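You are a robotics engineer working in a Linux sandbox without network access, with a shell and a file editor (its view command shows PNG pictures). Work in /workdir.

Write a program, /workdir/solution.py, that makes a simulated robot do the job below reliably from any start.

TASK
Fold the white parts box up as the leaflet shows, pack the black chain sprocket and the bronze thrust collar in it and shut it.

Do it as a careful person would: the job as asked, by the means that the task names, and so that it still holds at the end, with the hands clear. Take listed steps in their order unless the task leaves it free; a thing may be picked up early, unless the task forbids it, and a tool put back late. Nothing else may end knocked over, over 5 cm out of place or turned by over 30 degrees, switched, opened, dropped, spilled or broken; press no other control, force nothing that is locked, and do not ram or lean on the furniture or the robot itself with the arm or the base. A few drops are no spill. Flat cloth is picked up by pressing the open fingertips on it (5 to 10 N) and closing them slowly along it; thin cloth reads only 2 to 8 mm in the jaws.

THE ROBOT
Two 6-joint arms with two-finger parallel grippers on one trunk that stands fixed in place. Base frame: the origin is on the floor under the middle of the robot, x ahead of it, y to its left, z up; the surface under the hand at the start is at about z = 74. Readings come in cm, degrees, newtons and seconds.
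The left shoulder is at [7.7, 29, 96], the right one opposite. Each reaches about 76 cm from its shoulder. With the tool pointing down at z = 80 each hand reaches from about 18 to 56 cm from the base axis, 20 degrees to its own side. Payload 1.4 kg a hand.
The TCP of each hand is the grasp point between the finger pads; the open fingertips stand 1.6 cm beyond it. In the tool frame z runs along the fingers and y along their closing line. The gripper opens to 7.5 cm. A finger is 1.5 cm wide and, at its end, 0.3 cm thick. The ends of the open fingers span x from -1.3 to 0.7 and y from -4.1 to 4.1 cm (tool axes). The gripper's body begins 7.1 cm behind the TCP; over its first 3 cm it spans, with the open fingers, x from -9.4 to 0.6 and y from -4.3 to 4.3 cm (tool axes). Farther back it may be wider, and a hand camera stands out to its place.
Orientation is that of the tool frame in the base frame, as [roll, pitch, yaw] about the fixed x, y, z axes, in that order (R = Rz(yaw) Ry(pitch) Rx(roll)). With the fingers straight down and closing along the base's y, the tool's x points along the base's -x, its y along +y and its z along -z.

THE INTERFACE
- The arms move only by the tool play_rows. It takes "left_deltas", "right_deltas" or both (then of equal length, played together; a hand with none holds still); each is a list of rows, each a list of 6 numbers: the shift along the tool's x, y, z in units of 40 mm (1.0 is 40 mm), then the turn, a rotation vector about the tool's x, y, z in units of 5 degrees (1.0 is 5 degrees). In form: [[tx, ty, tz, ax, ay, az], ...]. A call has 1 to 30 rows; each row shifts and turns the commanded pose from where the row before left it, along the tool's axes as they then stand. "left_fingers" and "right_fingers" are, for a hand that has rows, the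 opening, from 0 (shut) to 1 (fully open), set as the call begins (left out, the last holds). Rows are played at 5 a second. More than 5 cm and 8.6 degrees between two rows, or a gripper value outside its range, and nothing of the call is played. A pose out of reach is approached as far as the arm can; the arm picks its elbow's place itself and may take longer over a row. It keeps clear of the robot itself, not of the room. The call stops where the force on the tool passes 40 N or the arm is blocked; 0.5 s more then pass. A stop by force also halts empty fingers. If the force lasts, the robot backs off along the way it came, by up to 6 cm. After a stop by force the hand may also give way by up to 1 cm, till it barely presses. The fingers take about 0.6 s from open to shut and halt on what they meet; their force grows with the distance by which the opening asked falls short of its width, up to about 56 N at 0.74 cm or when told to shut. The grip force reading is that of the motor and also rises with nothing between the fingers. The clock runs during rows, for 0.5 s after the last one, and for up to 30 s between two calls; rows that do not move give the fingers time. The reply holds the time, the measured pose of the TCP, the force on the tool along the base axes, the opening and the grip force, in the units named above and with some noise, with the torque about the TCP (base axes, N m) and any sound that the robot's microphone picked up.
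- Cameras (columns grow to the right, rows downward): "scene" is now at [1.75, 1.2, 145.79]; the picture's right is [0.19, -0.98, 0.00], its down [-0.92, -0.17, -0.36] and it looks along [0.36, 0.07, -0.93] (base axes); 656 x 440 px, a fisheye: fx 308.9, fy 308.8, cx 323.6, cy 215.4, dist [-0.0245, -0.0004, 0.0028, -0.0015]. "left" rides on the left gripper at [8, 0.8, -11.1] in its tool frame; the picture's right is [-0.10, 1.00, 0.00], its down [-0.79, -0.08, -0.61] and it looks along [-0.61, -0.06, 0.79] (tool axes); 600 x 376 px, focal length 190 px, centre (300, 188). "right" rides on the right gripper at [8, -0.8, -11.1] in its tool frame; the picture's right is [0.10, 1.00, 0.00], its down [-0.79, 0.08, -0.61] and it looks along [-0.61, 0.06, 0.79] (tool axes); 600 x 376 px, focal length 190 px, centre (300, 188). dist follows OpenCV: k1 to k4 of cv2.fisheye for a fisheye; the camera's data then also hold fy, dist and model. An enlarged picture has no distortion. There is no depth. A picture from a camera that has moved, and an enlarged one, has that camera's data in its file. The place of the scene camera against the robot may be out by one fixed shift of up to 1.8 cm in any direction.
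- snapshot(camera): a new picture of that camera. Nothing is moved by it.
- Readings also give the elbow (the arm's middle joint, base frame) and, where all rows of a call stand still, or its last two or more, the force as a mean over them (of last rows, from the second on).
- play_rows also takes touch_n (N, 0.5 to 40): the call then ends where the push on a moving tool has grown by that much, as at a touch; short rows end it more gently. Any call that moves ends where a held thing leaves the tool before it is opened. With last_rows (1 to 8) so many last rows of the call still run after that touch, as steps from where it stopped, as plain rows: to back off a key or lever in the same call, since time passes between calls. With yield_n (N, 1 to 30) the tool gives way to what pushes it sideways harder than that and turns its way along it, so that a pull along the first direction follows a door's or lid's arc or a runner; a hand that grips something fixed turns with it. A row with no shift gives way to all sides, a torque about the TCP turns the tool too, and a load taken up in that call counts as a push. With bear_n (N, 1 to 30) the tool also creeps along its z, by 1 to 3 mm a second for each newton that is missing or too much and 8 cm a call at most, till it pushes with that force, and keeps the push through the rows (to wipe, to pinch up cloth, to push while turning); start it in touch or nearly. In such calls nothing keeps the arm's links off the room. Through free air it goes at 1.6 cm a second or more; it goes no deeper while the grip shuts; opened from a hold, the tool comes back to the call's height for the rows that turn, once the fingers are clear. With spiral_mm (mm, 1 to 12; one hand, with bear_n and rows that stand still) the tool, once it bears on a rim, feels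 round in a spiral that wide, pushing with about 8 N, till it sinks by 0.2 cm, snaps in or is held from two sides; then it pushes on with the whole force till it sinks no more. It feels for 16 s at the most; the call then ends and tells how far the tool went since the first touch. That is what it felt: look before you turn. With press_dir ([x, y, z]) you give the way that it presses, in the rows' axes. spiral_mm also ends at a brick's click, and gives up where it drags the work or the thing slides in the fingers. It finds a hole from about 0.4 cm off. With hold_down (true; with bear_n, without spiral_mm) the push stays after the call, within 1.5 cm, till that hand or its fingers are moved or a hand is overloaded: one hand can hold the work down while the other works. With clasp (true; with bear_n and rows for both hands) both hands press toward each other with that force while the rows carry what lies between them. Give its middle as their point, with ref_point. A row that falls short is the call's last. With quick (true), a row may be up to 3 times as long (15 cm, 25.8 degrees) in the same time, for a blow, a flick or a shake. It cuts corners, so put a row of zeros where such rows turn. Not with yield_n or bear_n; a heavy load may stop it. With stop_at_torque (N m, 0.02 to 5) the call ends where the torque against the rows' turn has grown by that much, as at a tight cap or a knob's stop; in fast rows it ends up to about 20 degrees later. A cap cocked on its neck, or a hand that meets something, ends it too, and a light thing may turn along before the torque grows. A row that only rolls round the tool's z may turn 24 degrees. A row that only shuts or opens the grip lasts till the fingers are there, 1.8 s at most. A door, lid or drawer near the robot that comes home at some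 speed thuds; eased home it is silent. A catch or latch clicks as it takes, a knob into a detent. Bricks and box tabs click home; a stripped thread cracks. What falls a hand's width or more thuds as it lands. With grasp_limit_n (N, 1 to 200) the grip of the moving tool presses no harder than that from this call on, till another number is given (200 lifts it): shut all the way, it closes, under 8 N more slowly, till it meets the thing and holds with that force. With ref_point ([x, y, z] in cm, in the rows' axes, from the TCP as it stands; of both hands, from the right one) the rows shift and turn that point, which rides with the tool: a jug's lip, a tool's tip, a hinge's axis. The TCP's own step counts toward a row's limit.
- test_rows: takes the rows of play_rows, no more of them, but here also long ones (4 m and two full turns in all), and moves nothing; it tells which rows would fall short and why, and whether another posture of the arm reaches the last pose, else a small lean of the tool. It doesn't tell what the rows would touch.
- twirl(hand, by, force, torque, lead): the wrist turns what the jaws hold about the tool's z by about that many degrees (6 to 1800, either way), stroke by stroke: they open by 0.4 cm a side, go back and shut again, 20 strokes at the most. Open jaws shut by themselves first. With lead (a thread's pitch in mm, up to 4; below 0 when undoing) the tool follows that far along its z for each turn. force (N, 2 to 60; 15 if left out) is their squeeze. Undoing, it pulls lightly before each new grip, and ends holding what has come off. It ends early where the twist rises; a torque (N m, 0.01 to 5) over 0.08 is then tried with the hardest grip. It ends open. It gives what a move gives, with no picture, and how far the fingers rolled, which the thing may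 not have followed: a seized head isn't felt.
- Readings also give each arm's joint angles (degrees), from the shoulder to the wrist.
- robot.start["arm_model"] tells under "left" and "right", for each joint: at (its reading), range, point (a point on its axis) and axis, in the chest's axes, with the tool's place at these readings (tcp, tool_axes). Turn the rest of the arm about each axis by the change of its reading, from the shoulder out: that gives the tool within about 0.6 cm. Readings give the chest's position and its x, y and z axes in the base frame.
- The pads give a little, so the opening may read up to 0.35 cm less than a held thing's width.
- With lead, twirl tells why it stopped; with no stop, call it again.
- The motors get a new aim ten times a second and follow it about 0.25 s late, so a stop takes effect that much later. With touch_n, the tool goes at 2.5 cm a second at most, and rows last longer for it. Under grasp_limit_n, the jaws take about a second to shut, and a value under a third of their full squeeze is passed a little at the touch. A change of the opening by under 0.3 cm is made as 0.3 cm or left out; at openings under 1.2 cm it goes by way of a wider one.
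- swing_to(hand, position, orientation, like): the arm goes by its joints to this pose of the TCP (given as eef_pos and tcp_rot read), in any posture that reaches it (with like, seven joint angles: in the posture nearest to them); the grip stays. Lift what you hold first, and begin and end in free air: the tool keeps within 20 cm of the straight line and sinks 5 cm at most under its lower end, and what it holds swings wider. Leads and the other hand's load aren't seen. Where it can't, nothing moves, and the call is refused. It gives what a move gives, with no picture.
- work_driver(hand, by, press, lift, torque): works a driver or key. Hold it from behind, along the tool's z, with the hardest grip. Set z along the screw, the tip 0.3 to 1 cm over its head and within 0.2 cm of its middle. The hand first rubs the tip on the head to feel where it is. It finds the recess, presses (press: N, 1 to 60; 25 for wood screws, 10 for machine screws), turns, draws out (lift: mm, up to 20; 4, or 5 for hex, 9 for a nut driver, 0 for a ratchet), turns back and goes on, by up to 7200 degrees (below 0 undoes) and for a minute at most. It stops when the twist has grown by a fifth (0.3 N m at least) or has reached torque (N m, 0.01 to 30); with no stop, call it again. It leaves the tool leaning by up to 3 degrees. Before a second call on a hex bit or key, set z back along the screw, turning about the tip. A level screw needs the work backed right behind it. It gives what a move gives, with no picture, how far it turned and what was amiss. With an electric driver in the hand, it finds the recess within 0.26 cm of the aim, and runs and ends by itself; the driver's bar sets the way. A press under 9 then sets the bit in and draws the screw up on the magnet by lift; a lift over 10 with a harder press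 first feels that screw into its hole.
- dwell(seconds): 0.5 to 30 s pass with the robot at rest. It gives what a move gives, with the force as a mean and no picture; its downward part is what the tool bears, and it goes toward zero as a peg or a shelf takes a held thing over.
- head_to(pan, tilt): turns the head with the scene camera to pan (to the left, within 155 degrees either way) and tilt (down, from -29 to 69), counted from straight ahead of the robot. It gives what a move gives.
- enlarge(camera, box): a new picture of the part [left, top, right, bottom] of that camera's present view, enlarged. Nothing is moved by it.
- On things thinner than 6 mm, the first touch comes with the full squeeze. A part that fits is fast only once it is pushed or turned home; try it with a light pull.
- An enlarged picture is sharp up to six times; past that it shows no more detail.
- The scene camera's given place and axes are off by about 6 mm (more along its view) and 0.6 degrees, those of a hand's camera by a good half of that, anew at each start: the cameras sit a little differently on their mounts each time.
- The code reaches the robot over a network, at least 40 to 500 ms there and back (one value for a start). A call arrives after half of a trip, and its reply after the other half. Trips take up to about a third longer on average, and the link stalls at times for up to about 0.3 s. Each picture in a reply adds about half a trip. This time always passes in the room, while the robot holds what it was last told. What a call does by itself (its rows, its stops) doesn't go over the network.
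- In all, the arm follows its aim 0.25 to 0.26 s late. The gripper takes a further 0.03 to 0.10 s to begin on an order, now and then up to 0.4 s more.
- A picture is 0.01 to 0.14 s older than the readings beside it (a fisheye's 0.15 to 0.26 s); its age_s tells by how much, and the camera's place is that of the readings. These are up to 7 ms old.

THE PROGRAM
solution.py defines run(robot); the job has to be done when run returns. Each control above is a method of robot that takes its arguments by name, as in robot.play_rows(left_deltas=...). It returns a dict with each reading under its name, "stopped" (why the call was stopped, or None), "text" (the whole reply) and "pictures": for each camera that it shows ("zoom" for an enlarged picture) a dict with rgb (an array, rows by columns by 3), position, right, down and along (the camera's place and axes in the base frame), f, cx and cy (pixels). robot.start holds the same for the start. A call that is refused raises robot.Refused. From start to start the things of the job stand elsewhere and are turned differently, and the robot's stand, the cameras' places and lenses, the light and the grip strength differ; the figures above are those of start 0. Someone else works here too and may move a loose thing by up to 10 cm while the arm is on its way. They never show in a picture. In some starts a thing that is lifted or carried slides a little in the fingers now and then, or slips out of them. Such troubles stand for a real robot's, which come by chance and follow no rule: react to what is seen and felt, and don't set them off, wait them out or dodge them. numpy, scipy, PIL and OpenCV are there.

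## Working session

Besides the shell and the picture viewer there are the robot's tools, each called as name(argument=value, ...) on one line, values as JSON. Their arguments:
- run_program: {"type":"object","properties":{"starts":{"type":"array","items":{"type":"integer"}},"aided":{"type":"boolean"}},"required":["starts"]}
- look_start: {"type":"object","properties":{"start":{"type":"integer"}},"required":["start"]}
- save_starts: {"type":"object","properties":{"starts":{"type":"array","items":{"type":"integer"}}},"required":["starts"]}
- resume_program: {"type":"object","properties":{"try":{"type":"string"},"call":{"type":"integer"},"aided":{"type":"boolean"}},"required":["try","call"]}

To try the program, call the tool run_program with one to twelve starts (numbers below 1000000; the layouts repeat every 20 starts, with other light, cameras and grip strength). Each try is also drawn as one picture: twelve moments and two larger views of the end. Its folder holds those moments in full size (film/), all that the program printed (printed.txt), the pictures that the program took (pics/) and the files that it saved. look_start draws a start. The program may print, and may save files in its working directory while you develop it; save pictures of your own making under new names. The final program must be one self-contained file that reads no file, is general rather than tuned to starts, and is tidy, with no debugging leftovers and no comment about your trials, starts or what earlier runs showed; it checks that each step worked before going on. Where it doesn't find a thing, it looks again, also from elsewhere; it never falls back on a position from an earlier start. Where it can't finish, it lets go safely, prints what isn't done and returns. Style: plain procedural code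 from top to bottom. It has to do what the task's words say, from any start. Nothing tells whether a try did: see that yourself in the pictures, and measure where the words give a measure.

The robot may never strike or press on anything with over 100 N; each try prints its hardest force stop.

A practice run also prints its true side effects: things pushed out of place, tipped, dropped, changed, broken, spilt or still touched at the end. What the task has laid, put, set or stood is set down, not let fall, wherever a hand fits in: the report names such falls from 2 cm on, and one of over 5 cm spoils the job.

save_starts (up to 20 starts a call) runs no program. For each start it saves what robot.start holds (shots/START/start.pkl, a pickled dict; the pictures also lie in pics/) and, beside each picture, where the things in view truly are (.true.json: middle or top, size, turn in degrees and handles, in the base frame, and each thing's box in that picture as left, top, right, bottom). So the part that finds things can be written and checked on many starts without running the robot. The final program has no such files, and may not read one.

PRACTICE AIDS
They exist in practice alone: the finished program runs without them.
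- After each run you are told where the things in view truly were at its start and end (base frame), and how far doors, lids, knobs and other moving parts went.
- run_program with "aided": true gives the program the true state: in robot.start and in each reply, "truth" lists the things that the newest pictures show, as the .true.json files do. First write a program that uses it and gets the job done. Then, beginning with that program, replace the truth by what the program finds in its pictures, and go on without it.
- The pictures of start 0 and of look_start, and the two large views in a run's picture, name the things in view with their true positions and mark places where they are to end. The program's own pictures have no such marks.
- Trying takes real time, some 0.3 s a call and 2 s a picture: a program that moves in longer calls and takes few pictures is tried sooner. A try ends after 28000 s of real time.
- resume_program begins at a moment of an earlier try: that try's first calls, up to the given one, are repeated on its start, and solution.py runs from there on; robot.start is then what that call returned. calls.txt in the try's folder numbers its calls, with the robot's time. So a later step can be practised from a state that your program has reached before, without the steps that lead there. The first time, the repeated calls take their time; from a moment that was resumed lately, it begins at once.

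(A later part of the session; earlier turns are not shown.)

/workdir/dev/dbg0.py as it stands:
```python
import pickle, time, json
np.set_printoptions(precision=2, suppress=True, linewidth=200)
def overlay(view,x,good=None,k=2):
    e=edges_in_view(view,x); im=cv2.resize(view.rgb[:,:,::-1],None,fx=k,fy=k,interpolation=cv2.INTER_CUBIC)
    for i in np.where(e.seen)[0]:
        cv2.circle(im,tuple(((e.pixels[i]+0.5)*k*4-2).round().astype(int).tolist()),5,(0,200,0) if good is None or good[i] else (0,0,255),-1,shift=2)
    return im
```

```bash
cd /workdir; ls; ls src dev tmp; cat b.sh; wc -l src/*.py dev/*.py
```

```text
b.sh
ck.py
dev
dry.py
mont.py
pics
runs
shots
solution.py
src
start0
tmp
trace.txt
dev:
col.py
dbg0.py
dbg1.py
k0.py
k1.py
v0.py
x0.py

src:
a_arm.py
b_box.py
c_motion.py
d_vision.py
e_plan.py
f_look.py
g_fold.py

tmp:
a.png
an.py
an2.py
an3.py
an4.py
an5.py
an6.py
cal.pkl
cal1.py
cal2.py
fitout.py
g.py
lay.py
m0.png
m1.png
old_fold.py
ops1.py
ops2.py
ops3.py
r.py
rect.py
t1.py
t2.py
t3.py
t4.py
t5.py
t6.py
t7.py
top.py
v1.py
x1.py
#!/bin/bash
# dev build: all parts + debugging aids + stdin
cd /workdir; cat src/[a-y]_*.py dev/dbg0.py dev/dbg1.py - > solution.py
  131 src/a_arm.py
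   93 src/b_box.py
  152 src/c_motion.py
  262 src/d_vision.py
   80 src/e_plan.py
    7 src/f_look.py
  107 src/g_fold.py
   21 dev/col.py
    7 dev/dbg0.py
   89 dev/dbg1.py
   34 dev/k0.py
   82 dev/k1.py
   54 dev/v0.py
   46 dev/x0.py
 1165 total
```

```bash
cd /workdir; cat src/a_arm.py src/b_box.py src/c_motion.py
```

```text
"""Folds the white parts box, packs the sprocket and the collar in it and shuts it.

Lengths are in cm. The box frame has its origin on the table under the middle of the
box's floor, u across the box, v towards the lid and w up.
"""
from types import SimpleNamespace

import cv2
import numpy as np
from scipy.ndimage import map_coordinates
from scipy.spatial.transform import Rotation

TABLE = 74.0
HANDS = ("left", "right")
S = SimpleNamespace()  # the robot, its arms and the estimate of the scene


class Failed(Exception):
    """A step that can't be finished."""


# ---------------------------------------------------------------- arm geometry

JOINTS = [0, 1, 3, 4, 5, 6]  # the real joints among the seven that are read
OPEN = 7.5


def spin(axis, angle):
    """Rotation about x, y or z (0, 1, 2) by an angle or an array of angles."""
    R = np.zeros(np.shape(angle) + (3, 3))
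    i, j = (axis + 1) % 3, (axis + 2) % 3
    R[..., axis, axis] = 1
    R[..., i, i] = R[..., j, j] = np.cos(angle)
    R[..., j, i] = np.sin(angle)
    R[..., i, j] = -np.sin(angle)
    return R


def matrix(vector):
    return Rotation.from_rotvec(vector).as_matrix()


def rotvec(R):
    return Rotation.from_matrix(R).as_rotvec()


def norm(vectors):
    return np.linalg.norm(vectors, axis=-1)


def make_arm(start, hand):
    """Link lengths and joint ranges from the robot's own arm model."""
    model = start["arm_model"][hand]
    point, axis = np.array(model["point"])[JOINTS], np.array(model["axis"])[JOINTS]
    at = np.radians(model["at"])[JOINTS]
    wrist = point[5] + (point[4] - point[5]) @ axis[5] * axis[5]
    fore = point[3] - point[2]
    return SimpleNamespace(
        hand=hand,
        sign=axis[0, 2],
        base=np.r_[point[0, :2], point[1, 2]] + np.round(start["chest position"], 1),
        links=np.array([norm((point[1] - point[0])[:2]), norm(point[2] - point[1]),
                        norm(fore), norm(wrist - point[3])]),
        bend=at[1] + at[2] - np.arctan2(norm(fore[:2]), fore[2]),
        wrist=np.array(model["tool_axes"]) @ (wrist - model["tcp"]),
        limits=np.radians(model["range"])[JOINTS])


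def forward(arm, q):
    """The joints' points and axes, the TCP and the tool's axes for joint angles q (..., 6)."""
    q1, q2, q3, q4, q5, q6 = np.moveaxis(q, -1, 0)
    plane = spin(2, arm.sign * q1)
    points = [arm.base + 0 * plane[..., 0]]
    for length, pitch in zip(arm.links, (np.pi / 2, q2, q2 + q3 - arm.bend, q2 + q3 + q4)):
        points.append(points[-1] + length * (plane @ spin(1, pitch))[..., 2])
    pitched = plane @ spin(1, q2 + q3 + q4)
    R = pitched @ spin(0, arm.sign * (q5 - np.pi / 2)) @ spin(2, arm.sign * q6)
    axes = [arm.sign * plane[..., 2], plane[..., 1], plane[..., 1], plane[..., 1],
            arm.sign * pitched[..., 0], arm.sign * R[..., 2]]
    return np.stack(points + points[-1:], -2), np.stack(axes, -2), points[-1] - R @ arm.wrist, R


def inverse(arm, p, R):
    """Joint angles for TCP poses, without regard to the joints' ranges."""
    shoulder, upper, fore, drop = arm.links
    W = p + R @ arm.wrist - arm.base
    azimuth = np.arctan2(W[..., 1], W[..., 0])
    M = spin(2, -azimuth) @ R
    pitch = np.arctan2(M[..., 0, 2], M[..., 2, 2]) % (2 * np.pi)
    r = norm(W[..., :2]) - shoulder - drop * np.sin(pitch)
    z = W[..., 2] - drop * np.cos(pitch)
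    elbow = np.arccos(np.clip((r * r + z * z - upper ** 2 - fore ** 2) / (2 * upper * fore), -1, 1))
    q2 = np.arctan2(r, z) - np.arctan2(fore * np.sin(elbow), upper + fore * np.cos(elbow))
    q3 = elbow + arm.bend
    return np.stack([arm.sign * azimuth, q2, q3, pitch - q2 - q3,
                     np.pi / 2 - arm.sign * np.arcsin(M[..., 1, 2]),
                     arm.sign * np.arctan2(M[..., 1, 0], M[..., 1, 1])], -1)


def slack(arm, q):
    """How far (degrees) the joints are from their stops and the elbow from being stretched."""
    room = np.minimum(q - arm.limits[:, 0], arm.limits[:, 1] - q).min(-1)
    return np.degrees(np.minimum(room, q[..., 2] - arm.bend - 0.25))


def sag(arm, q):
    """By how much the links hang off the motors' angles under their weight."""
    points, axes, p, R = forward(arm, q)
    tool = p + R @ [-4.4, 0, -10]
    loads = np.stack([tool, points[..., 3, :], tool, tool, tool, tool], -2)
    torque = (np.cross(loads - points, [0, 0, -0.01]) * axes).sum(-1)
    return np.radians([0, 3, 0, 8.5, 6, 0]) * torque


def balls(arm, q, opening):
    """Spheres (x, y, z, radius) that fill out the gripper, the wrist and the arm."""
    finger = [(0.05, 0.12, 1.2, 0.45), (0.1, 0.3, -1, 0.6), (-2, 0.3, -1, 0.6), (-0.2, 0.6, -3.5, 0.9),
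              (-2.2, 0.6, -3.5, 0.9), (-4.2, 0.6, -3.5, 0.9), (-0.5, 1.2, -6, 1.2), (-3.2, 1.2, -6, 1.2),
              (-5.8, 1.2, -6, 1.2), (-8.4, 1.2, -6.4, 1.2)]
    tool = [(x, side * (opening / 2 + y), z, r) for x, y, z, r in finger for side in (1, -1)]
    tool += [(x, y, -8.6, 1.5) for x in (-8.2, -5.7, -3.2, -0.7) for y in (-3.4, 0, 3.4)]
    tool += [(-4.4, 0, z, 3.2) for z in (-11, -14, -17)]
    tool = np.array(tool + [(8.7, 0, -12, 1.8), (1.5, 0, -12.3, 0.6), (4.5, 0, -12.3, 0.6)])
    points, axes, p, R = forward(arm, q)
    shoulder, elbow, knuckle, wrist = np.moveaxis(points[..., 1:5, :], -2, 0)
    centres = [wrist - 2.4 * arm.sign * axes[..., 4, :], (wrist + knuckle) / 2]
    centres += [elbow + (knuckle - elbow) * t for t in np.linspace(0, 1, 7)]
    centres += [shoulder + (elbow - shoulder) * t for t in (0.3, 0.5, 0.7, 0.85)]
    centres = np.concatenate([p[..., None, :] + tool[:, :3] @ np.swapaxes(R, -1, -2),
                              np.stack(centres, -2)], -2)
    return centres, np.r_[tool[:, 3], 3.0, 3.0, [3.5] * 11]


# ---------------------------------------------------------------- the blank

HALF_CARD = 0.15


def mirrored(half):
    return half + [(-u, v) for u, v in reversed(half)]


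def make_panels():
    """Each panel: its parent, a point on its crease, the way it lies from there, its outline."""
    panels = {
        "floor": (None, (0, 0), (0, 1), mirrored([(7.65, -7.65), (7.65, 7.65)])),
        "front": ("floor", (0, -7.65), (0, -1), mirrored([(7.82, -13.19), (7.82, -7.65)])),
        "top": ("front", (0, -13.19), (0, -1), mirrored([(7.45, -13.84), (7.45, -13.19)])),
        "inner": ("top", (0, -13.84), (0, -1), mirrored([(7.1, -19.2), (7.42, -13.84)])),
        "back": ("floor", (0, 7.65), (0, 1), mirrored([(7.66, 7.65), (7.66, 13.14)])),
        "lid": ("back", (0, 13.14), (0, 1), mirrored([(7.25, 13.14), (7.25, 27.49)])),
        "flap": ("lid", (0, 27.49), (0, 1), mirrored([(6.76, 27.49), (5.56, 32.2)]))}
    side = [(7.65, -7.35), (13.17, -7.35), (13.17, 7.35), (7.65, 7.35)]
    ear = [(8.0, 7.35), (12.98, 7.35), (12.98, 11.33), (11.98, 13.35), (8.0, 13.35)]
    wing = [(7.22, 13.84), (8.14, 14.04), (9.23, 14.77), (10.57, 16.43), (11.9, 19.0), (11.9, 25.05),
            (7.22, 26.89)]
    for s in (-1, 1):
        panels["side", s] = ("floor", (s * 7.65, 0), (s, 0), np.array(side)[::s] * (s, 1))
        panels["wing", s] = ("lid", (s * 7.22, 0), (s, 0), np.array(wing)[::s] * (s, 1))
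        for t in (-1, 1):
            panels["ear", s, t] = (("side", s), (0, t * 7.35), (0, t), np.array(ear)[::s * t] * (s, t))
    return panels


PANELS = make_panels()
NAMES = list(PANELS)


def lineage(name):
    return [] if name is None else [name] + lineage(PANELS[name][0])


MOVES = np.array([[crease in lineage(name) for crease in NAMES] for name in NAMES])


def cut_edges(step=0.5):
    """Points along the panels' free edges, their outward normals and their panels."""
    points, normals, owners = [], [], []
    for k, (name, (_, _, _, outline)) in enumerate(PANELS.items()):
        creases = [PANELS[other][1:3] for other in NAMES[1:] if name in (other, PANELS[other][0])]
        for a, b in zip(np.array(outline), np.roll(outline, -1, axis=0)):
            length = norm(b - a)
            if length < 1 or any(max(abs((a - at) @ out), abs((b - at) @ out)) < 0.1 for at, out in creases):
                continue
            count = int(length / step)
            for t in (np.arange(count) + 0.8) / (count + 0.6):
                u, v = a + (b - a) * t
                tab = name == "inner" and v < -19.19 and 2.2 < abs(u) < 6.1
                if not tab or 2.8 < abs(u) < 5.5:
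                    points.append([u, v - 0.3 * tab, 0])
                    normals.append([(b - a)[1] / length, (a - b)[0] / length, 0])
                    owners.append(k)
    return np.array(points), np.array(normals), np.array(owners)


EDGE, EDGE_OUT, EDGE_PANEL = cut_edges()

# The estimate: the box's x, y and yaw, its creases' angles, each arm's joint offsets and camera
# mount, the scene camera's mount, and the play of the joints in the newest picture.
POSE = slice(0, 3)
CREASES = slice(3, 17)
MOUNT = {"left": slice(17, 29), "right": slice(29, 41), "scene": slice(41, 47)}
PLAY = slice(47, 53)
SLOT = {name: 2 + k for k, name in enumerate(NAMES)}


def angle(name):
    return np.degrees(S.x[SLOT[name]])


def panel_frames(x):
    """For each panel, the rotation and shift from the flat blank to the room, and its crease."""
    turns, shifts = [spin(2, x[2])], [np.array([x[0], x[1], TABLE + HALF_CARD])]
    axes, pivots = [np.array([0, 0, 1.0])], [shifts[0]]
    for name in NAMES[1:]:
        parent, at, out, _ = PANELS[name]
        R, t = turns[NAMES.index(parent)], shifts[NAMES.index(parent)]
        at, axis = np.array([*at, 0]), np.array([out[1], -out[0], 0.0])
        fold = spin(int(out[0] != 0), x[SLOT[name]] * axis.sum())
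        turns.append(R @ fold)
        shifts.append(t + R @ (at - fold @ at))
        axes.append(R @ axis)
        pivots.append(t + R @ at)
    return np.array(turns), np.array(shifts), np.array(axes), np.array(pivots)


# ---------------------------------------------------------------- moving the arms

LAG_UP = np.radians([0.42, 1.12, 0.85, 1.25, 1.1, 0.9])  # how far friction makes the joints trail
LAG_DOWN = np.radians([0.45, 1.45, 1.05, 1.3, 1.1, 1.0])
BACKLASH = np.array([0.42, 0.08, 0.04, 0.03, 0.13, 0.07])  # the links trail by this share of it again
STIFFNESS = np.array([70, 80, 80, 10, 10, 10]) * 100.0  # N cm per radian
DOWN = np.diag([-1.0, 1, -1])
TIP = np.array([0.05, 0, 1.6])  # between the fingertips, in the tool frame


def other(arm):
    return S.arms[HANDS[arm.hand == "left"]]


def read(reply):
    """Takes in the readings of a reply."""
    for hand, arm in S.arms.items():
        R = Rotation.from_euler("xyz", reply[hand + "_tcp_rot"], degrees=True).as_matrix()
        arm.q = inverse(arm, np.array(reply[hand + "_eef_pos"]), R)
        arm.opening, arm.felt = reply[hand + "_opening"], np.array(reply[hand + "_force"])
        if reply["stopped"] or not hasattr(arm, "sent"):
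            arm.sent = arm.aim = arm.q
            arm.lag, arm.trim, arm.force = np.zeros(6), np.zeros(6), np.zeros(3)
    return reply


def to_room(points, R):
    """Poses in the box frame as poses in the room."""
    turn = spin(2, S.x[2])
    return np.array(points, float) @ turn.T + [S.x[0], S.x[1], TABLE], turn @ R


def aims_for(arm, points, R, at=TIP):
    """The joint readings at which the tool's point `at` truly is at these poses in the room."""
    q = inverse(arm, points - R @ at, R)
    return q - S.x[MOUNT[arm.hand]][:6] - sag(arm, q)


def pose_at(arm, aim, at=TIP):
    _, _, p, R = forward(arm, link_angles(arm, aim, 0, S.x))
    return p + R @ at, R


def where(arm, at=TIP):
    """Where a point of the tool is now, in the box frame."""
    _, _, p, R = forward(arm, link_angles(arm, arm.q, arm.sent - arm.q, S.x))
    return (p + R @ at - [S.x[0], S.x[1], TABLE]) @ spin(2, S.x[2])


def straight(start, poses, speed, turn_speed):
    """A pose for each row along straight lines from start through these poses."""
    points, turns = [], []
    for (p0, R0), (p1, R1) in zip([start] + poses, poses):
        turn = rotvec(R0.T @ R1)
        count = int(max(norm(p1 - p0) / speed, np.degrees(norm(turn)) / turn_speed) * 5) + 1
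        shares = np.arange(1, count + 1)[:, None] / count
        points.append(p0 + (p1 - p0) * shares)
        turns.append(R0 @ matrix(turn * shares))
    return np.concatenate(points), np.concatenate(turns)


def play(arm, aims, opening=None, force=None, at=TIP, **options):
    """Runs the joints through these aims, leading them by their lag and by the force to be given."""
    start_force = arm.force
    arm.force = start_force if force is None else spin(2, S.x[2]) @ force
    rows, (_, _, p0, R0) = [], forward(arm, arm.sent)
    for k, aim in enumerate(aims):
        points, axes, p, R = forward(arm, aim)
        push = start_force + (arm.force - start_force) * (k + 1) / len(aims)
        give = np.cross(axes, p + R @ at - points) @ push / STIFFNESS
        arm.lag = np.clip(arm.lag + 12 * (aim - arm.aim), -LAG_DOWN, LAG_UP)
        arm.trim = arm.trim * np.exp(-2 * norm(aim - arm.aim))
        arm.aim, arm.sent = aim, np.clip(aim + arm.lag * (1 + BACKLASH) + arm.trim + give, *arm.limits.T)
        for p1, R1 in zip(*straight((p0, R0), [forward(arm, arm.sent)[2:]], 24, 42)):
            rows.append(np.r_[(p1 - p0) @ R0 / 4, np.degrees(rotvec(R0.T @ R1)) / 5].tolist())
            p0, R0 = p1, R1
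    if opening is not None:
        options[arm.hand + "_fingers"] = float(np.clip(opening / OPEN, 0, 1))
    for k in range(0, len(rows), 30):
        reply = read(S.robot.play_rows(**{arm.hand + "_deltas": rows[k:k + 30]}, **options))
        if reply["stopped"]:
            return False
    return True


def move(arm, poses, at=TIP, speed=8, turn_speed=30, rows=0, **options):
    """Takes the tool's point `at` through poses of the box frame, in at least so many rows."""
    way = straight(pose_at(arm, arm.aim, at), [to_room(*pose) for pose in poses], speed, turn_speed)
    aims = list(aims_for(arm, *way, at))
    return play(arm, aims + aims[-1:] * max(1, rows - len(aims)), at=at, **options)


def settle(arm, tolerance=0.12):
    """In free air, works off what friction has left between the tool and its aim."""
    for _ in range(4):
        aim = arm.aim + BACKLASH * np.clip(arm.sent - arm.q, -0.03, 0.03)
        (p0, R0), (p1, R1) = pose_at(arm, arm.q), pose_at(arm, aim)
        if norm(p1 - p0) < tolerance and norm(rotvec(R0.T @ R1)) < 0.012:
            return
        miss = np.where(abs(aim - arm.q) > 0.0015, aim - arm.q, 0)
        lag = np.select([miss > 0, miss < 0], [LAG_UP, -LAG_DOWN], arm.lag)
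        arm.trim, arm.lag = arm.trim + np.clip(miss, -0.01, 0.01) * (lag == arm.lag), lag
        play(arm, [arm.aim] * 2)


def swing(arm, aim):
    """Goes there by the robot's own means, which also sets the commanded pose anew."""
    _, _, p, R = forward(arm, aim)
    read(S.robot.swing_to(hand=arm.hand, position=p.tolist(), like=np.insert(np.degrees(aim), 2, 0).tolist(),
                          orientation=Rotation.from_matrix(R).as_euler("xyz", degrees=True).tolist()))
    arm.sent, arm.aim, arm.trim, arm.force = aim, arm.q, np.zeros(6), np.zeros(3)
    arm.lag = np.clip(aim - arm.q, -LAG_DOWN, LAG_UP)


def glide(arm, aim, **options):
    """Goes there through free air, all joints turning evenly."""
    distance = norm(forward(arm, aim)[2] - forward(arm, arm.aim)[2])
    count = int(max(distance / 4, np.degrees(abs(aim - arm.aim).max()) / 7)) + 1
    return play(arm, list(np.linspace(arm.aim, aim, count + 1)[1:]) + [aim], force=np.zeros(3), **options)


def pointing(heading, lean=0, towards=0):
    """The tool pointing down, its camera towards heading, its top leaning that way (degrees)."""
    axis = spin(2, np.radians(towards))[:, 1]
    return matrix(axis * np.radians(lean)) @ spin(2, np.radians(heading + 180)) @ DOWN


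def rise(arm, height):
    """Lifts the fingertips straight up to that height over the table, if they are lower."""
    point, R = pose_at(arm, arm.aim)
    if point[2] < TABLE + height - 0.5:
        way = straight((point, R), [(np.r_[point[:2], TABLE + height], R)], 12, 30)
        play(arm, list(aims_for(arm, *way)), force=np.zeros(3))


def park(arm):
    aim = inverse(arm, np.array([27, -38 * arm.sign, 99.0]), DOWN)
    if norm(aim - arm.aim) > 0.1:
        rise(arm, S.safe_height)
        glide(arm, aim)


def travel(arm, point, R, opening, at=TIP, alone=True):
    """Takes a hand over the box's walls to a pose above them."""
    if alone:
        park(other(arm))
    goal = aims_for(arm, *to_room(point, R), at)
    if norm(pose_at(arm, goal)[0] - pose_at(arm, arm.aim)[0]) > 4 or norm(goal - arm.aim) > 0.4:
        rise(arm, S.safe_height)
    glide(arm, goal, opening=opening)
```

```bash
cd /workdir; cat src/d_vision.py src/e_plan.py src/f_look.py
```

```text
# ---------------------------------------------------------------- seeing the box

def make_view(name, picture):
    """A picture, its camera's data and the state of the arms as it was taken."""
    return SimpleNamespace(
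        name=name, rgb=picture["rgb"], dist=picture.get("dist"),
        white=cv2.GaussianBlur(picture["rgb"].min(2).astype(np.float32), (0, 0), 0.6),
        f=np.array([picture["f"], picture.get("fy", picture["f"])]),
        centre=np.array([picture["cx"], picture["cy"]]) - 0.5,
        p=np.array(picture["position"], float),
        R=Rotation.from_matrix(np.array([picture[k] for k in ("right", "down", "along")]).T).as_matrix(),
        arms={arm.hand: (arm.q, arm.sent - arm.q, arm.opening) for arm in S.arms.values()})


def link_angles(arm, q, pull, x):
    """Where the links truly are when the motors read q and are pulled that far further."""
    return q + x[MOUNT[arm.hand]][:6] + sag(arm, q) - BACKLASH * np.clip(pull, -0.03, 0.03)


def turning(axes, pivots):
    """Twists (turn, then shift of the origin) of rotations about these lines."""
    return np.c_[axes, np.cross(pivots, axes)]


def shifting(axes):
    return np.c_[0 * axes, axes]


def camera_pose(view, x):
    """The camera's true place and axes, and how each entry of the estimate would move it."""
    twists, mount = np.zeros((len(x), 6)), x[MOUNT[view.name]][-6:]
    if view.name == "scene":
        eye, axes, frame = view.p + mount[:3], matrix(mount[3:]) @ view.R, np.eye(3)
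        twists[PLAY] = np.r_[shifting(frame) * 5, turning(frame, eye) * 0.05]
    else:
        arm, (q, pull, _) = S.arms[view.name], view.arms[view.name]
        _, _, p, R = forward(arm, q)
        points, joint_axes, tcp, frame = forward(arm, link_angles(arm, q, pull, x) + x[PLAY])
        eye = tcp + frame @ ((view.p - p) @ R + mount[:3])
        axes = frame @ matrix(mount[3:]) @ R.T @ view.R
        twists[PLAY] = twists[MOUNT[view.name]][:6] = turning(joint_axes, points)
    twists[MOUNT[view.name]][-6:] = np.r_[shifting(frame.T), turning(frame.T, eye)]
    return eye, axes, twists


def project(view, eye, axes, points):
    x, y, z = np.moveaxis((points - eye) @ axes, -1, 0)
    if view.dist is None:
        scale = 1 / np.maximum(z, 0.1)
    else:
        r = np.maximum(np.hypot(x, y), 1e-9)
        t = np.arctan2(r, z)
        scale = t * np.polyval([*view.dist[::-1], 1], t * t) / r
    return np.stack([x * scale, y * scale], -1) * view.f + view.centre


def sample(image, pixels):
    return map_coordinates(image, [pixels[..., 1], pixels[..., 0]], order=1, mode="nearest")


def in_plain_view(view, x, eye, points, pixels):
    """Which points lie in the picture and are hidden by neither arm."""
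    height, width = view.white.shape
    free = np.all((pixels > 4) & (pixels < [width - 5, height - 5]), -1) & ~behind_fingers(view, pixels)
    rays = (points - eye) / norm(points - eye)[..., None]
    for hand, (q, pull, opening) in view.arms.items():
        if hand != view.name:
            centres, radii = balls(S.arms[hand], link_angles(S.arms[hand], q, pull, x), opening)
            along = np.clip(rays @ (centres - eye).T, 0, norm(points - eye)[..., None])
            free &= np.all(norm(centres - eye) ** 2 - along ** 2 > (radii + 0.8) ** 2, -1)
    return free


def behind_fingers(view, pixels):
    """Which pixels of a hand's camera its own gripper may fill."""
    rows, across = pixels[..., 1], abs(pixels[..., 0] - 300)
    if view.name == "scene":
        return np.zeros(rows.shape, bool)
    half_width = np.interp(rows, [150, 200, 240, 275, 376], [12, 38, 70, 125, 135])
    return (rows > 150) & (across < half_width + 9 * view.arms[view.name][2])


def panels_on_rays(frames, eye, points, owners, margin):
    """Whether another panel lies before, or behind, each point as seen from the eye."""
    before, behind = np.zeros((2, len(points)), bool)
    for k, (R, t) in enumerate(zip(*frames[:2])):
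        start, rays = (eye - t) @ R, (points - eye) @ R
        reach = -start[2] / np.where(abs(rays[:, 2]) < 1e-6, 1e-6, rays[:, 2])
        outline = np.array(PANELS[NAMES[k]][3])
        sides = np.roll(outline, -1, axis=0) - outline
        outward = sides[:, ::-1] * [1, -1] / norm(sides)[:, None]
        beyond = (start + rays * reach[:, None])[:, :2] @ outward.T - (outline * outward).sum(1)
        hit = (beyond.max(1) < margin) & (owners != k) & (reach > 0)
        before |= hit & (reach < 1)
        behind |= hit & (reach >= 1)
    return before, behind


def edges_in_view(view, x, doubtful=()):
    """The rims of the white faces that should stand out, but for those that doubtful creases move."""
    frames, (eye, axes, twists) = panel_frames(x), camera_pose(view, x)
    R = frames[0][EDGE_PANEL]
    points = np.einsum("nij,nj->ni", R, EDGE) + frames[1][EDGE_PANEL]
    outward = np.einsum("nij,nj->ni", R, EDGE_OUT)
    distance = norm(eye - points)
    to_eye = (eye - points) / distance[:, None]
    facing = (to_eye * R[:, :, 2]).sum(1)
    face = R[:, :, 2] * np.sign(facing)[:, None]
    points = points + HALF_CARD * face
    pixels = project(view, eye, axes, points)
    slopes = np.stack([project(view, eye, axes, points + 0.01 * e) - pixels for e in np.eye(3)], -1) * 100
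    along = np.einsum("nij,nj->ni", slopes, np.cross(face, outward))
    across = along[:, ::-1] * [1, -1] / (norm(along)[:, None] + 1e-9)
    across *= np.sign(np.einsum("ni,nij,nj->n", across, slopes, outward))[:, None]
    gradient = np.einsum("ni,nij->nj", across, slopes)
    cut_width = -2 * HALF_CARD * (gradient * face).sum(1)
    outside = points + 2.5 * gradient / (norm(gradient)[:, None] ** 2 + 1e-9)
    hidden = panels_on_rays(frames, eye, points, EDGE_PANEL, 0.15)[0]
    covered, backed = panels_on_rays(frames, eye, outside, EDGE_PANEL, 0.15)
    on_table = eye[0] + to_eye[:, 0] * (eye[2] - TABLE) / -np.maximum(to_eye[:, 2], 0.01) > S.table_edge + 0.5
    clear = (abs(facing) > 0.15) & ~hidden & ~covered & ~MOVES[:, [NAMES.index(n) for n in doubtful]].any(1)[EDGE_PANEL]
    outline = clear & ~backed & on_table
    seen = (outline | clear & backed & (cut_width > 1.2)) & ((points - eye) @ axes[:, 2] > 2)
    seen &= in_plain_view(view, x, eye, points, pixels)
    box = np.zeros_like(twists)
    box[:2], box[2:17] = shifting(np.eye(3)[:2]), turning(*frames[2:])
    wrench = np.c_[np.cross(points, gradient), gradient]
    jacobian = wrench @ (box - twists).T
    jacobian[:, CREASES] *= MOVES[EDGE_PANEL, 1:]
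    return SimpleNamespace(seen=seen, outline=outline, points=points, outward=outward, pixels=pixels,
                           across=across, jacobian=jacobian)


def find_steps(view, pixels, across, reach):
    """The offset and height of the best step from white to dark within reach of each pixel."""
    half = max(2, int(reach / 2))
    offsets = np.arange(-2 * reach - half, 2 * reach + half + 1) * 0.5
    profiles = sample(view.white, pixels[:, None] + across[:, None] * offsets[:, None])
    kernel = np.r_[np.ones(half), 0, -np.ones(half)] / half
    steps = np.lib.stride_tricks.sliding_window_view(profiles, len(kernel), axis=1) @ kernel
    offsets = offsets[half:-half]
    best = np.clip((steps * (1 - 0.3 * (offsets / reach) ** 2)).argmax(1), 1, len(offsets) - 2)
    low, peak, high = (steps[np.arange(len(best)), best + k] for k in (-1, 0, 1))
    return offsets[best] + np.clip(0.25 * (low - high) / np.minimum(low - 2 * peak + high, -1e-6), -0.5, 0.5), peak


def fit(view, x, prior, covariance, reaches, doubtful=()):
    """Moves the estimate x until the edges lie on the picture's. Also tells which of them do."""
    trust = np.linalg.inv(covariance)
    for reach in reaches:
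        edges = edges_in_view(view, x, doubtful)
        offset, height = find_steps(view, edges.pixels, edges.across, reach)
        found = edges.seen & (height > 8)
        J, change = edges.jacobian, np.zeros(len(x))
        for scale in np.maximum(0.5, reach * 0.5 * 0.7 ** np.arange(5)):
            weight = 0.15 * found / (1 + ((offset - J @ change) / scale) ** 2) ** 2 / scale ** 2
            information = (J.T * weight) @ J + trust
            change = np.linalg.solve(information, (J.T * weight) @ offset + trust @ (prior - x))
        x = x + change
    return x, np.linalg.inv(information), edges.seen, found & (abs(offset - J @ change) < 1)


def start_estimate(x, y, yaw):
    hand = np.r_[np.radians([2, 2, 2, 2.5, 2.5, 2.5]), 0.35, 0.3, 0.4, np.radians([0.4] * 3)]
    S.x = np.r_[x, y, yaw, np.zeros(50)]
    S.cov = np.diag(np.r_[2, 2, 0.05, [0.002] * 14, hand, hand, [1.2] * 3, [0.012] * 3, [1] * 6] ** 2)


def loosen(slots, spread):
    """Makes the estimate that much less sure of these entries."""
    S.cov[slots, slots] += np.diag(np.broadcast_to(np.square(spread), np.shape(S.x[slots])))


def fingertip_pixel(view, expected):
    """The apex of the dark finger that points up the picture near this pixel, or None."""
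    corner = np.round(expected).astype(int) - 16
    patch = view.rgb[corner[1]:corner[1] + 36, corner[0]:corner[0] + 33, 0].astype(np.float32)
    patch = cv2.GaussianBlur(cv2.resize(patch, None, fx=4, fy=4, interpolation=cv2.INTER_CUBIC), (0, 0), 2)
    finger, ground = np.percentile(patch[-8:], 10), np.median(patch)
    labels = cv2.connectedComponents((patch < (finger + ground) / 2).astype(np.uint8))[1]
    rows, columns = np.nonzero(labels == labels[-1, patch[-1].argmin()])
    if ground < 1.6 * finger or rows.min() < 4 or np.sum(rows == rows.min() + 12) > 28:
        return None
    return corner + (np.array([columns[rows < rows.min() + 5].mean(), rows.min() - 0.5]) - 1.5) / 4


def fit_fingertips(view):
    """Places a hand's camera against its own fingertips."""
    arm, slots = S.arms[view.name], np.r_[MOUNT[view.name]][6:]
    _, _, p, R = forward(arm, link_angles(arm, *view.arms[arm.hand][:2], S.x) + S.x[PLAY])
    for side in (-1, 1):
        tip = p + R @ (APEX * [1, side, 1] + [0, side * arm.opening / 2, 0])
        expected, *moved = [project(view, *camera_pose(view, x)[:2], tip)
                            for x in [S.x, *(S.x + 1e-4 * np.eye(len(S.x))[slots])]]
        found = fingertip_pixel(view, expected)
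        if found is not None:
            J = np.zeros((2, len(S.x)))
            J[:, slots] = (moved - expected).T / 1e-4
            gain = S.cov @ J.T @ np.linalg.inv(J @ S.cov @ J.T + 0.4 ** 2 * np.eye(2))
            S.x, S.cov = S.x + gain @ (found - expected), S.cov - gain @ J @ S.cov


APEX = np.array([0.6, 0.15, 1.6])


def search_pose(view, x, shift, turn, step, doubtful=()):
    """Tries the box in all places this near to x; gives the one where its outline shows best."""
    edges, (eye, axes, _) = edges_in_view(view, x, doubtful), camera_pose(view, x)
    rim, outward = edges.points[edges.outline][::2] - [*x[:2], 0], edges.outward[edges.outline][::2]
    rows, columns = np.indices(view.white.shape)
    light = np.pad(np.log(view.white + 5), 1, constant_values=np.nan)
    light[1:-1, 1:-1][behind_fingers(view, np.stack([columns, rows], -1))] = np.nan
    steps = np.arange(-(shift // step), shift // step + 1) * step
    places = np.stack(np.meshgrid(steps, steps, [0]), -1).reshape(-1, 1, 3)
    best, pose = -np.inf, x[POSE]
    for yaw in np.arange(-(turn // (3 * step)), turn // (3 * step) + 1) * 3 * step:
        sides = []
        for side in (-0.8, 0.8):
            points = (rim + side * step * outward) @ spin(2, np.radians(yaw)).T + places + [*x[:2], 0]
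            pixels = np.clip(project(view, eye, axes, points) + 1.5, 0, np.array(light.shape[::-1]) - 1).astype(int)
            sides.append(light[pixels[..., 1], pixels[..., 0]])
        score = np.nansum(np.clip(sides[0] - sides[1], -0.2, 0.4) - 0.1, 1) - 0.05 * norm(places[:, 0])
        if score.max() - 0.01 * abs(yaw) > best:
            best, pose = score.max() - 0.01 * abs(yaw), x[POSE] + places[score.argmax(), 0] + [0, 0, np.radians(yaw)]
    return np.r_[pose, x[3:]]


def search_angle(view, x, name, low, high):
    """Tries a crease at all angles in this range; gives the one where the edges show best."""
    trials, scores = np.tile(x, (int((high - low) / 3) + 1, 1)), []
    trials[:, SLOT[name]] = np.radians(np.linspace(low, high, len(trials)))
    for trial in trials:
        edges = edges_in_view(view, trial)
        offset, height = find_steps(view, edges.pixels, edges.across, 3)
        scores.append(np.sum((np.clip(height / 12, 0, 1) * np.exp(-(offset / 2.5) ** 2) - 0.4)[edges.seen]))
    return trials[np.argmax(scores - 1.5 * abs(trials - x).sum(1))]


def forget(slots, spread):
    S.cov[slots] = S.cov[:, slots] = 0
    loosen(slots, spread)


def see(view, creases):
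    """Updates the estimate from a picture; creases gives ranges for those whose angles are in doubt."""
    S.x[PLAY] = 0
    forget(PLAY, np.radians([0.1, 0.1, 0.1, 0.25, 0.25, 0.25]))
    x, prior = S.x.copy(), S.x.copy()
    if S.cov[0, 0] > 0.5:
        x = search_pose(view, x, min(3, 2 * S.cov[0, 0] ** 0.5), 100 * S.cov[2, 2] ** 0.5, 0.5, creases)
    x = fit(view, x, prior, S.cov, (9, 5, 3), creases)[0]
    for name, (low, high) in creases.items():
        x = search_angle(view, x, name, low, high)
        prior[SLOT[name]] = x[SLOT[name]]
        forget(slice(SLOT[name], SLOT[name] + 1), 0.1)
    x, cov, seen, good = fit(view, x, prior, S.cov, (4, 3, 2))
    if good.sum() < max(20, 0.6 * seen.sum()):
        return False
    S.x, S.cov, S.good, S.share = x, cov, good, good.sum() / seen.sum()
    return True


# ---------------------------------------------------------------- placing the box within the arms' reach

def room_gap(points):
    """Distance from the robot's own base plate and from the leaflet."""
    plate = np.stack([points[..., 0] - 17, points[..., 2] - 86.5], -1)
    plate = norm(np.maximum(plate, 0)) + np.minimum(plate.max(-1), 0)
    along, behind, up = np.moveaxis((points - S.leaflet.foot) @ S.leaflet.axes, -1, 0)
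    return np.minimum(plate, np.maximum(np.maximum(-behind, abs(along) - S.leaflet.half_width), up - 32) - 0.7)


def margins(way, boxes):
    """How easily (1 is enough) the arms take a way's poses with the box in each of these places."""
    turn, shift = spin(2, boxes[:, None, 2]), np.c_[boxes[:, :2], np.full(len(boxes), TABLE)][:, None]
    aims = []
    for arm, poses in way.poses:
        points, R = map(np.array, zip(*poses))
        aims.append(aims_for(arm, (turn @ points[..., None])[..., 0] + shift, turn @ R))
    margin = np.min([slack(arm, q).min(1) / 4 for (arm, _), q in zip(way.poses, aims)], 0)
    for group in np.array_split(np.nonzero(margin > 0)[0], len(boxes) // 100 + 1):
        bodies = [balls(arm, q[group], 5) for (arm, _), q in zip(way.poses, aims)]
        gaps = [(room_gap(centres) - radii).min((1, 2)) for centres, radii in bodies]
        if len(bodies) == 2:
            (a, radii), (b, _) = bodies
            gaps.append((norm(a[:, :, :, None] - b[:, :, None]) - radii[:, None] - radii).min((1, 2, 3)) - 4.5)
        margin[group] = np.minimum(margin[group], np.min(gaps, 0))
    return margin


def blank_margins(boxes):
    """How well (1 is enough) the blank lies on the table and clear of other things in these places."""
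    turns, shifts = panel_frames(np.r_[0, 0, 0, S.x[3:]])[:2]
    rim = (np.einsum("nij,nj->ni", turns[EDGE_PANEL], EDGE) + shifts[EDGE_PANEL])[::4]
    points = (spin(2, boxes[:, None, 2]) @ rim[..., None])[..., 0] + np.c_[boxes[:, :2], 0 * boxes[:, 0]][:, None]
    gaps = [room_gap(points + [1.5, 0, 0] * (points[..., :1] < 25)).min(1), boxes[:, 0] - S.table_edge - 5]
    gaps += [norm(points[..., :2] - part.place).min(1) - 4 for part in S.parts if not part.packed]
    return np.min(gaps, 0)


def ways_to_drag():
    return [SimpleNamespace(arm=arm, R=pointing(heading), poses=[(arm, [([0, 0, z], pointing(heading)) for z in (0, 9)])])
            for arm in S.arms.values() for heading in (0, 90, 180, 270)]


def drag(way, goal):
    """Slides the blank there with the open fingertips pressed on its floor."""
    arm, press = way.arm, 9
    travel(arm, [0, 0, 9], way.R, OPEN)
    look(arm)
    move(arm, [([0, 0, 1.2], way.R)])
    move(arm, [([0, 0, 0.3], way.R)], speed=3, force=[0, 0, -press], rows=3)
    shift = np.r_[goal[:2] - S.x[:2], 0]
    arm.force = 0.6 * press * shift / max(norm(shift), 3) - [0, 0, press]
    S.x[POSE] = goal
    move(arm, [([0, 0, 0.3], way.R)], turn_speed=15)
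    move(arm, [([0, 0, 0.3], way.R)], force=[0, 0, -press], rows=2)
    S.x[:2] += spin(2, S.x[2])[:2, :2] @ where(arm)[:2]
    move(arm, [([0, 0, 0.6], way.R)], force=[0, 0, 0], rows=2)
    move(arm, [([0, 0, 9], way.R)])
    forget(POSE, [1.5, 1.5, 0.1])
    look(arm)


def station(ways):
    """The best of these ways to do a step, after sliding the box to where there is a good one."""
    for attempt in range(6):
        here = S.x[None, POSE]
        ease = [margins(way, here)[0] for way in ways]
        if max(ease) > (1 if attempt < 2 else 0.5):
            return ways[np.argmax(ease)]
        boxes = np.stack(np.meshgrid(np.arange(26, 47, 1.5), np.arange(-12, 36, 3.0),
                                     S.x[2] + np.radians(np.arange(-48, 49, 8))), -1).reshape(-1, 3)
        boxes = boxes[(blank_margins(boxes) > 0.7) & (blank_margins((boxes + here) / 2) > min(0, *blank_margins(here)))]
        drags = ways_to_drag()
        reach = np.array([np.minimum(margins(way, boxes), margins(way, here)) for way in drags])
        score = np.minimum(np.max([margins(way, boxes) for way in ways], 0), 3) - 10 * (reach.max(0) < 0.7)
        score -= 0.025 * norm(boxes[:, :2] - here[:, :2]) + 0.5 * abs(boxes[:, 2] - here[:, 2])
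        drag(drags[reach[:, score.argmax()].argmax()], boxes[score.argmax()])
    raise Failed("the box can't be brought within reach")


def look(arm, creases=None):
    """Finds the box in a new picture of this hand's camera."""
    view = make_view(arm.hand, S.robot.snapshot(camera=arm.hand)["pictures"][arm.hand])
    if not see(view, creases or {}):
        raise Failed("the box isn't seen")
```

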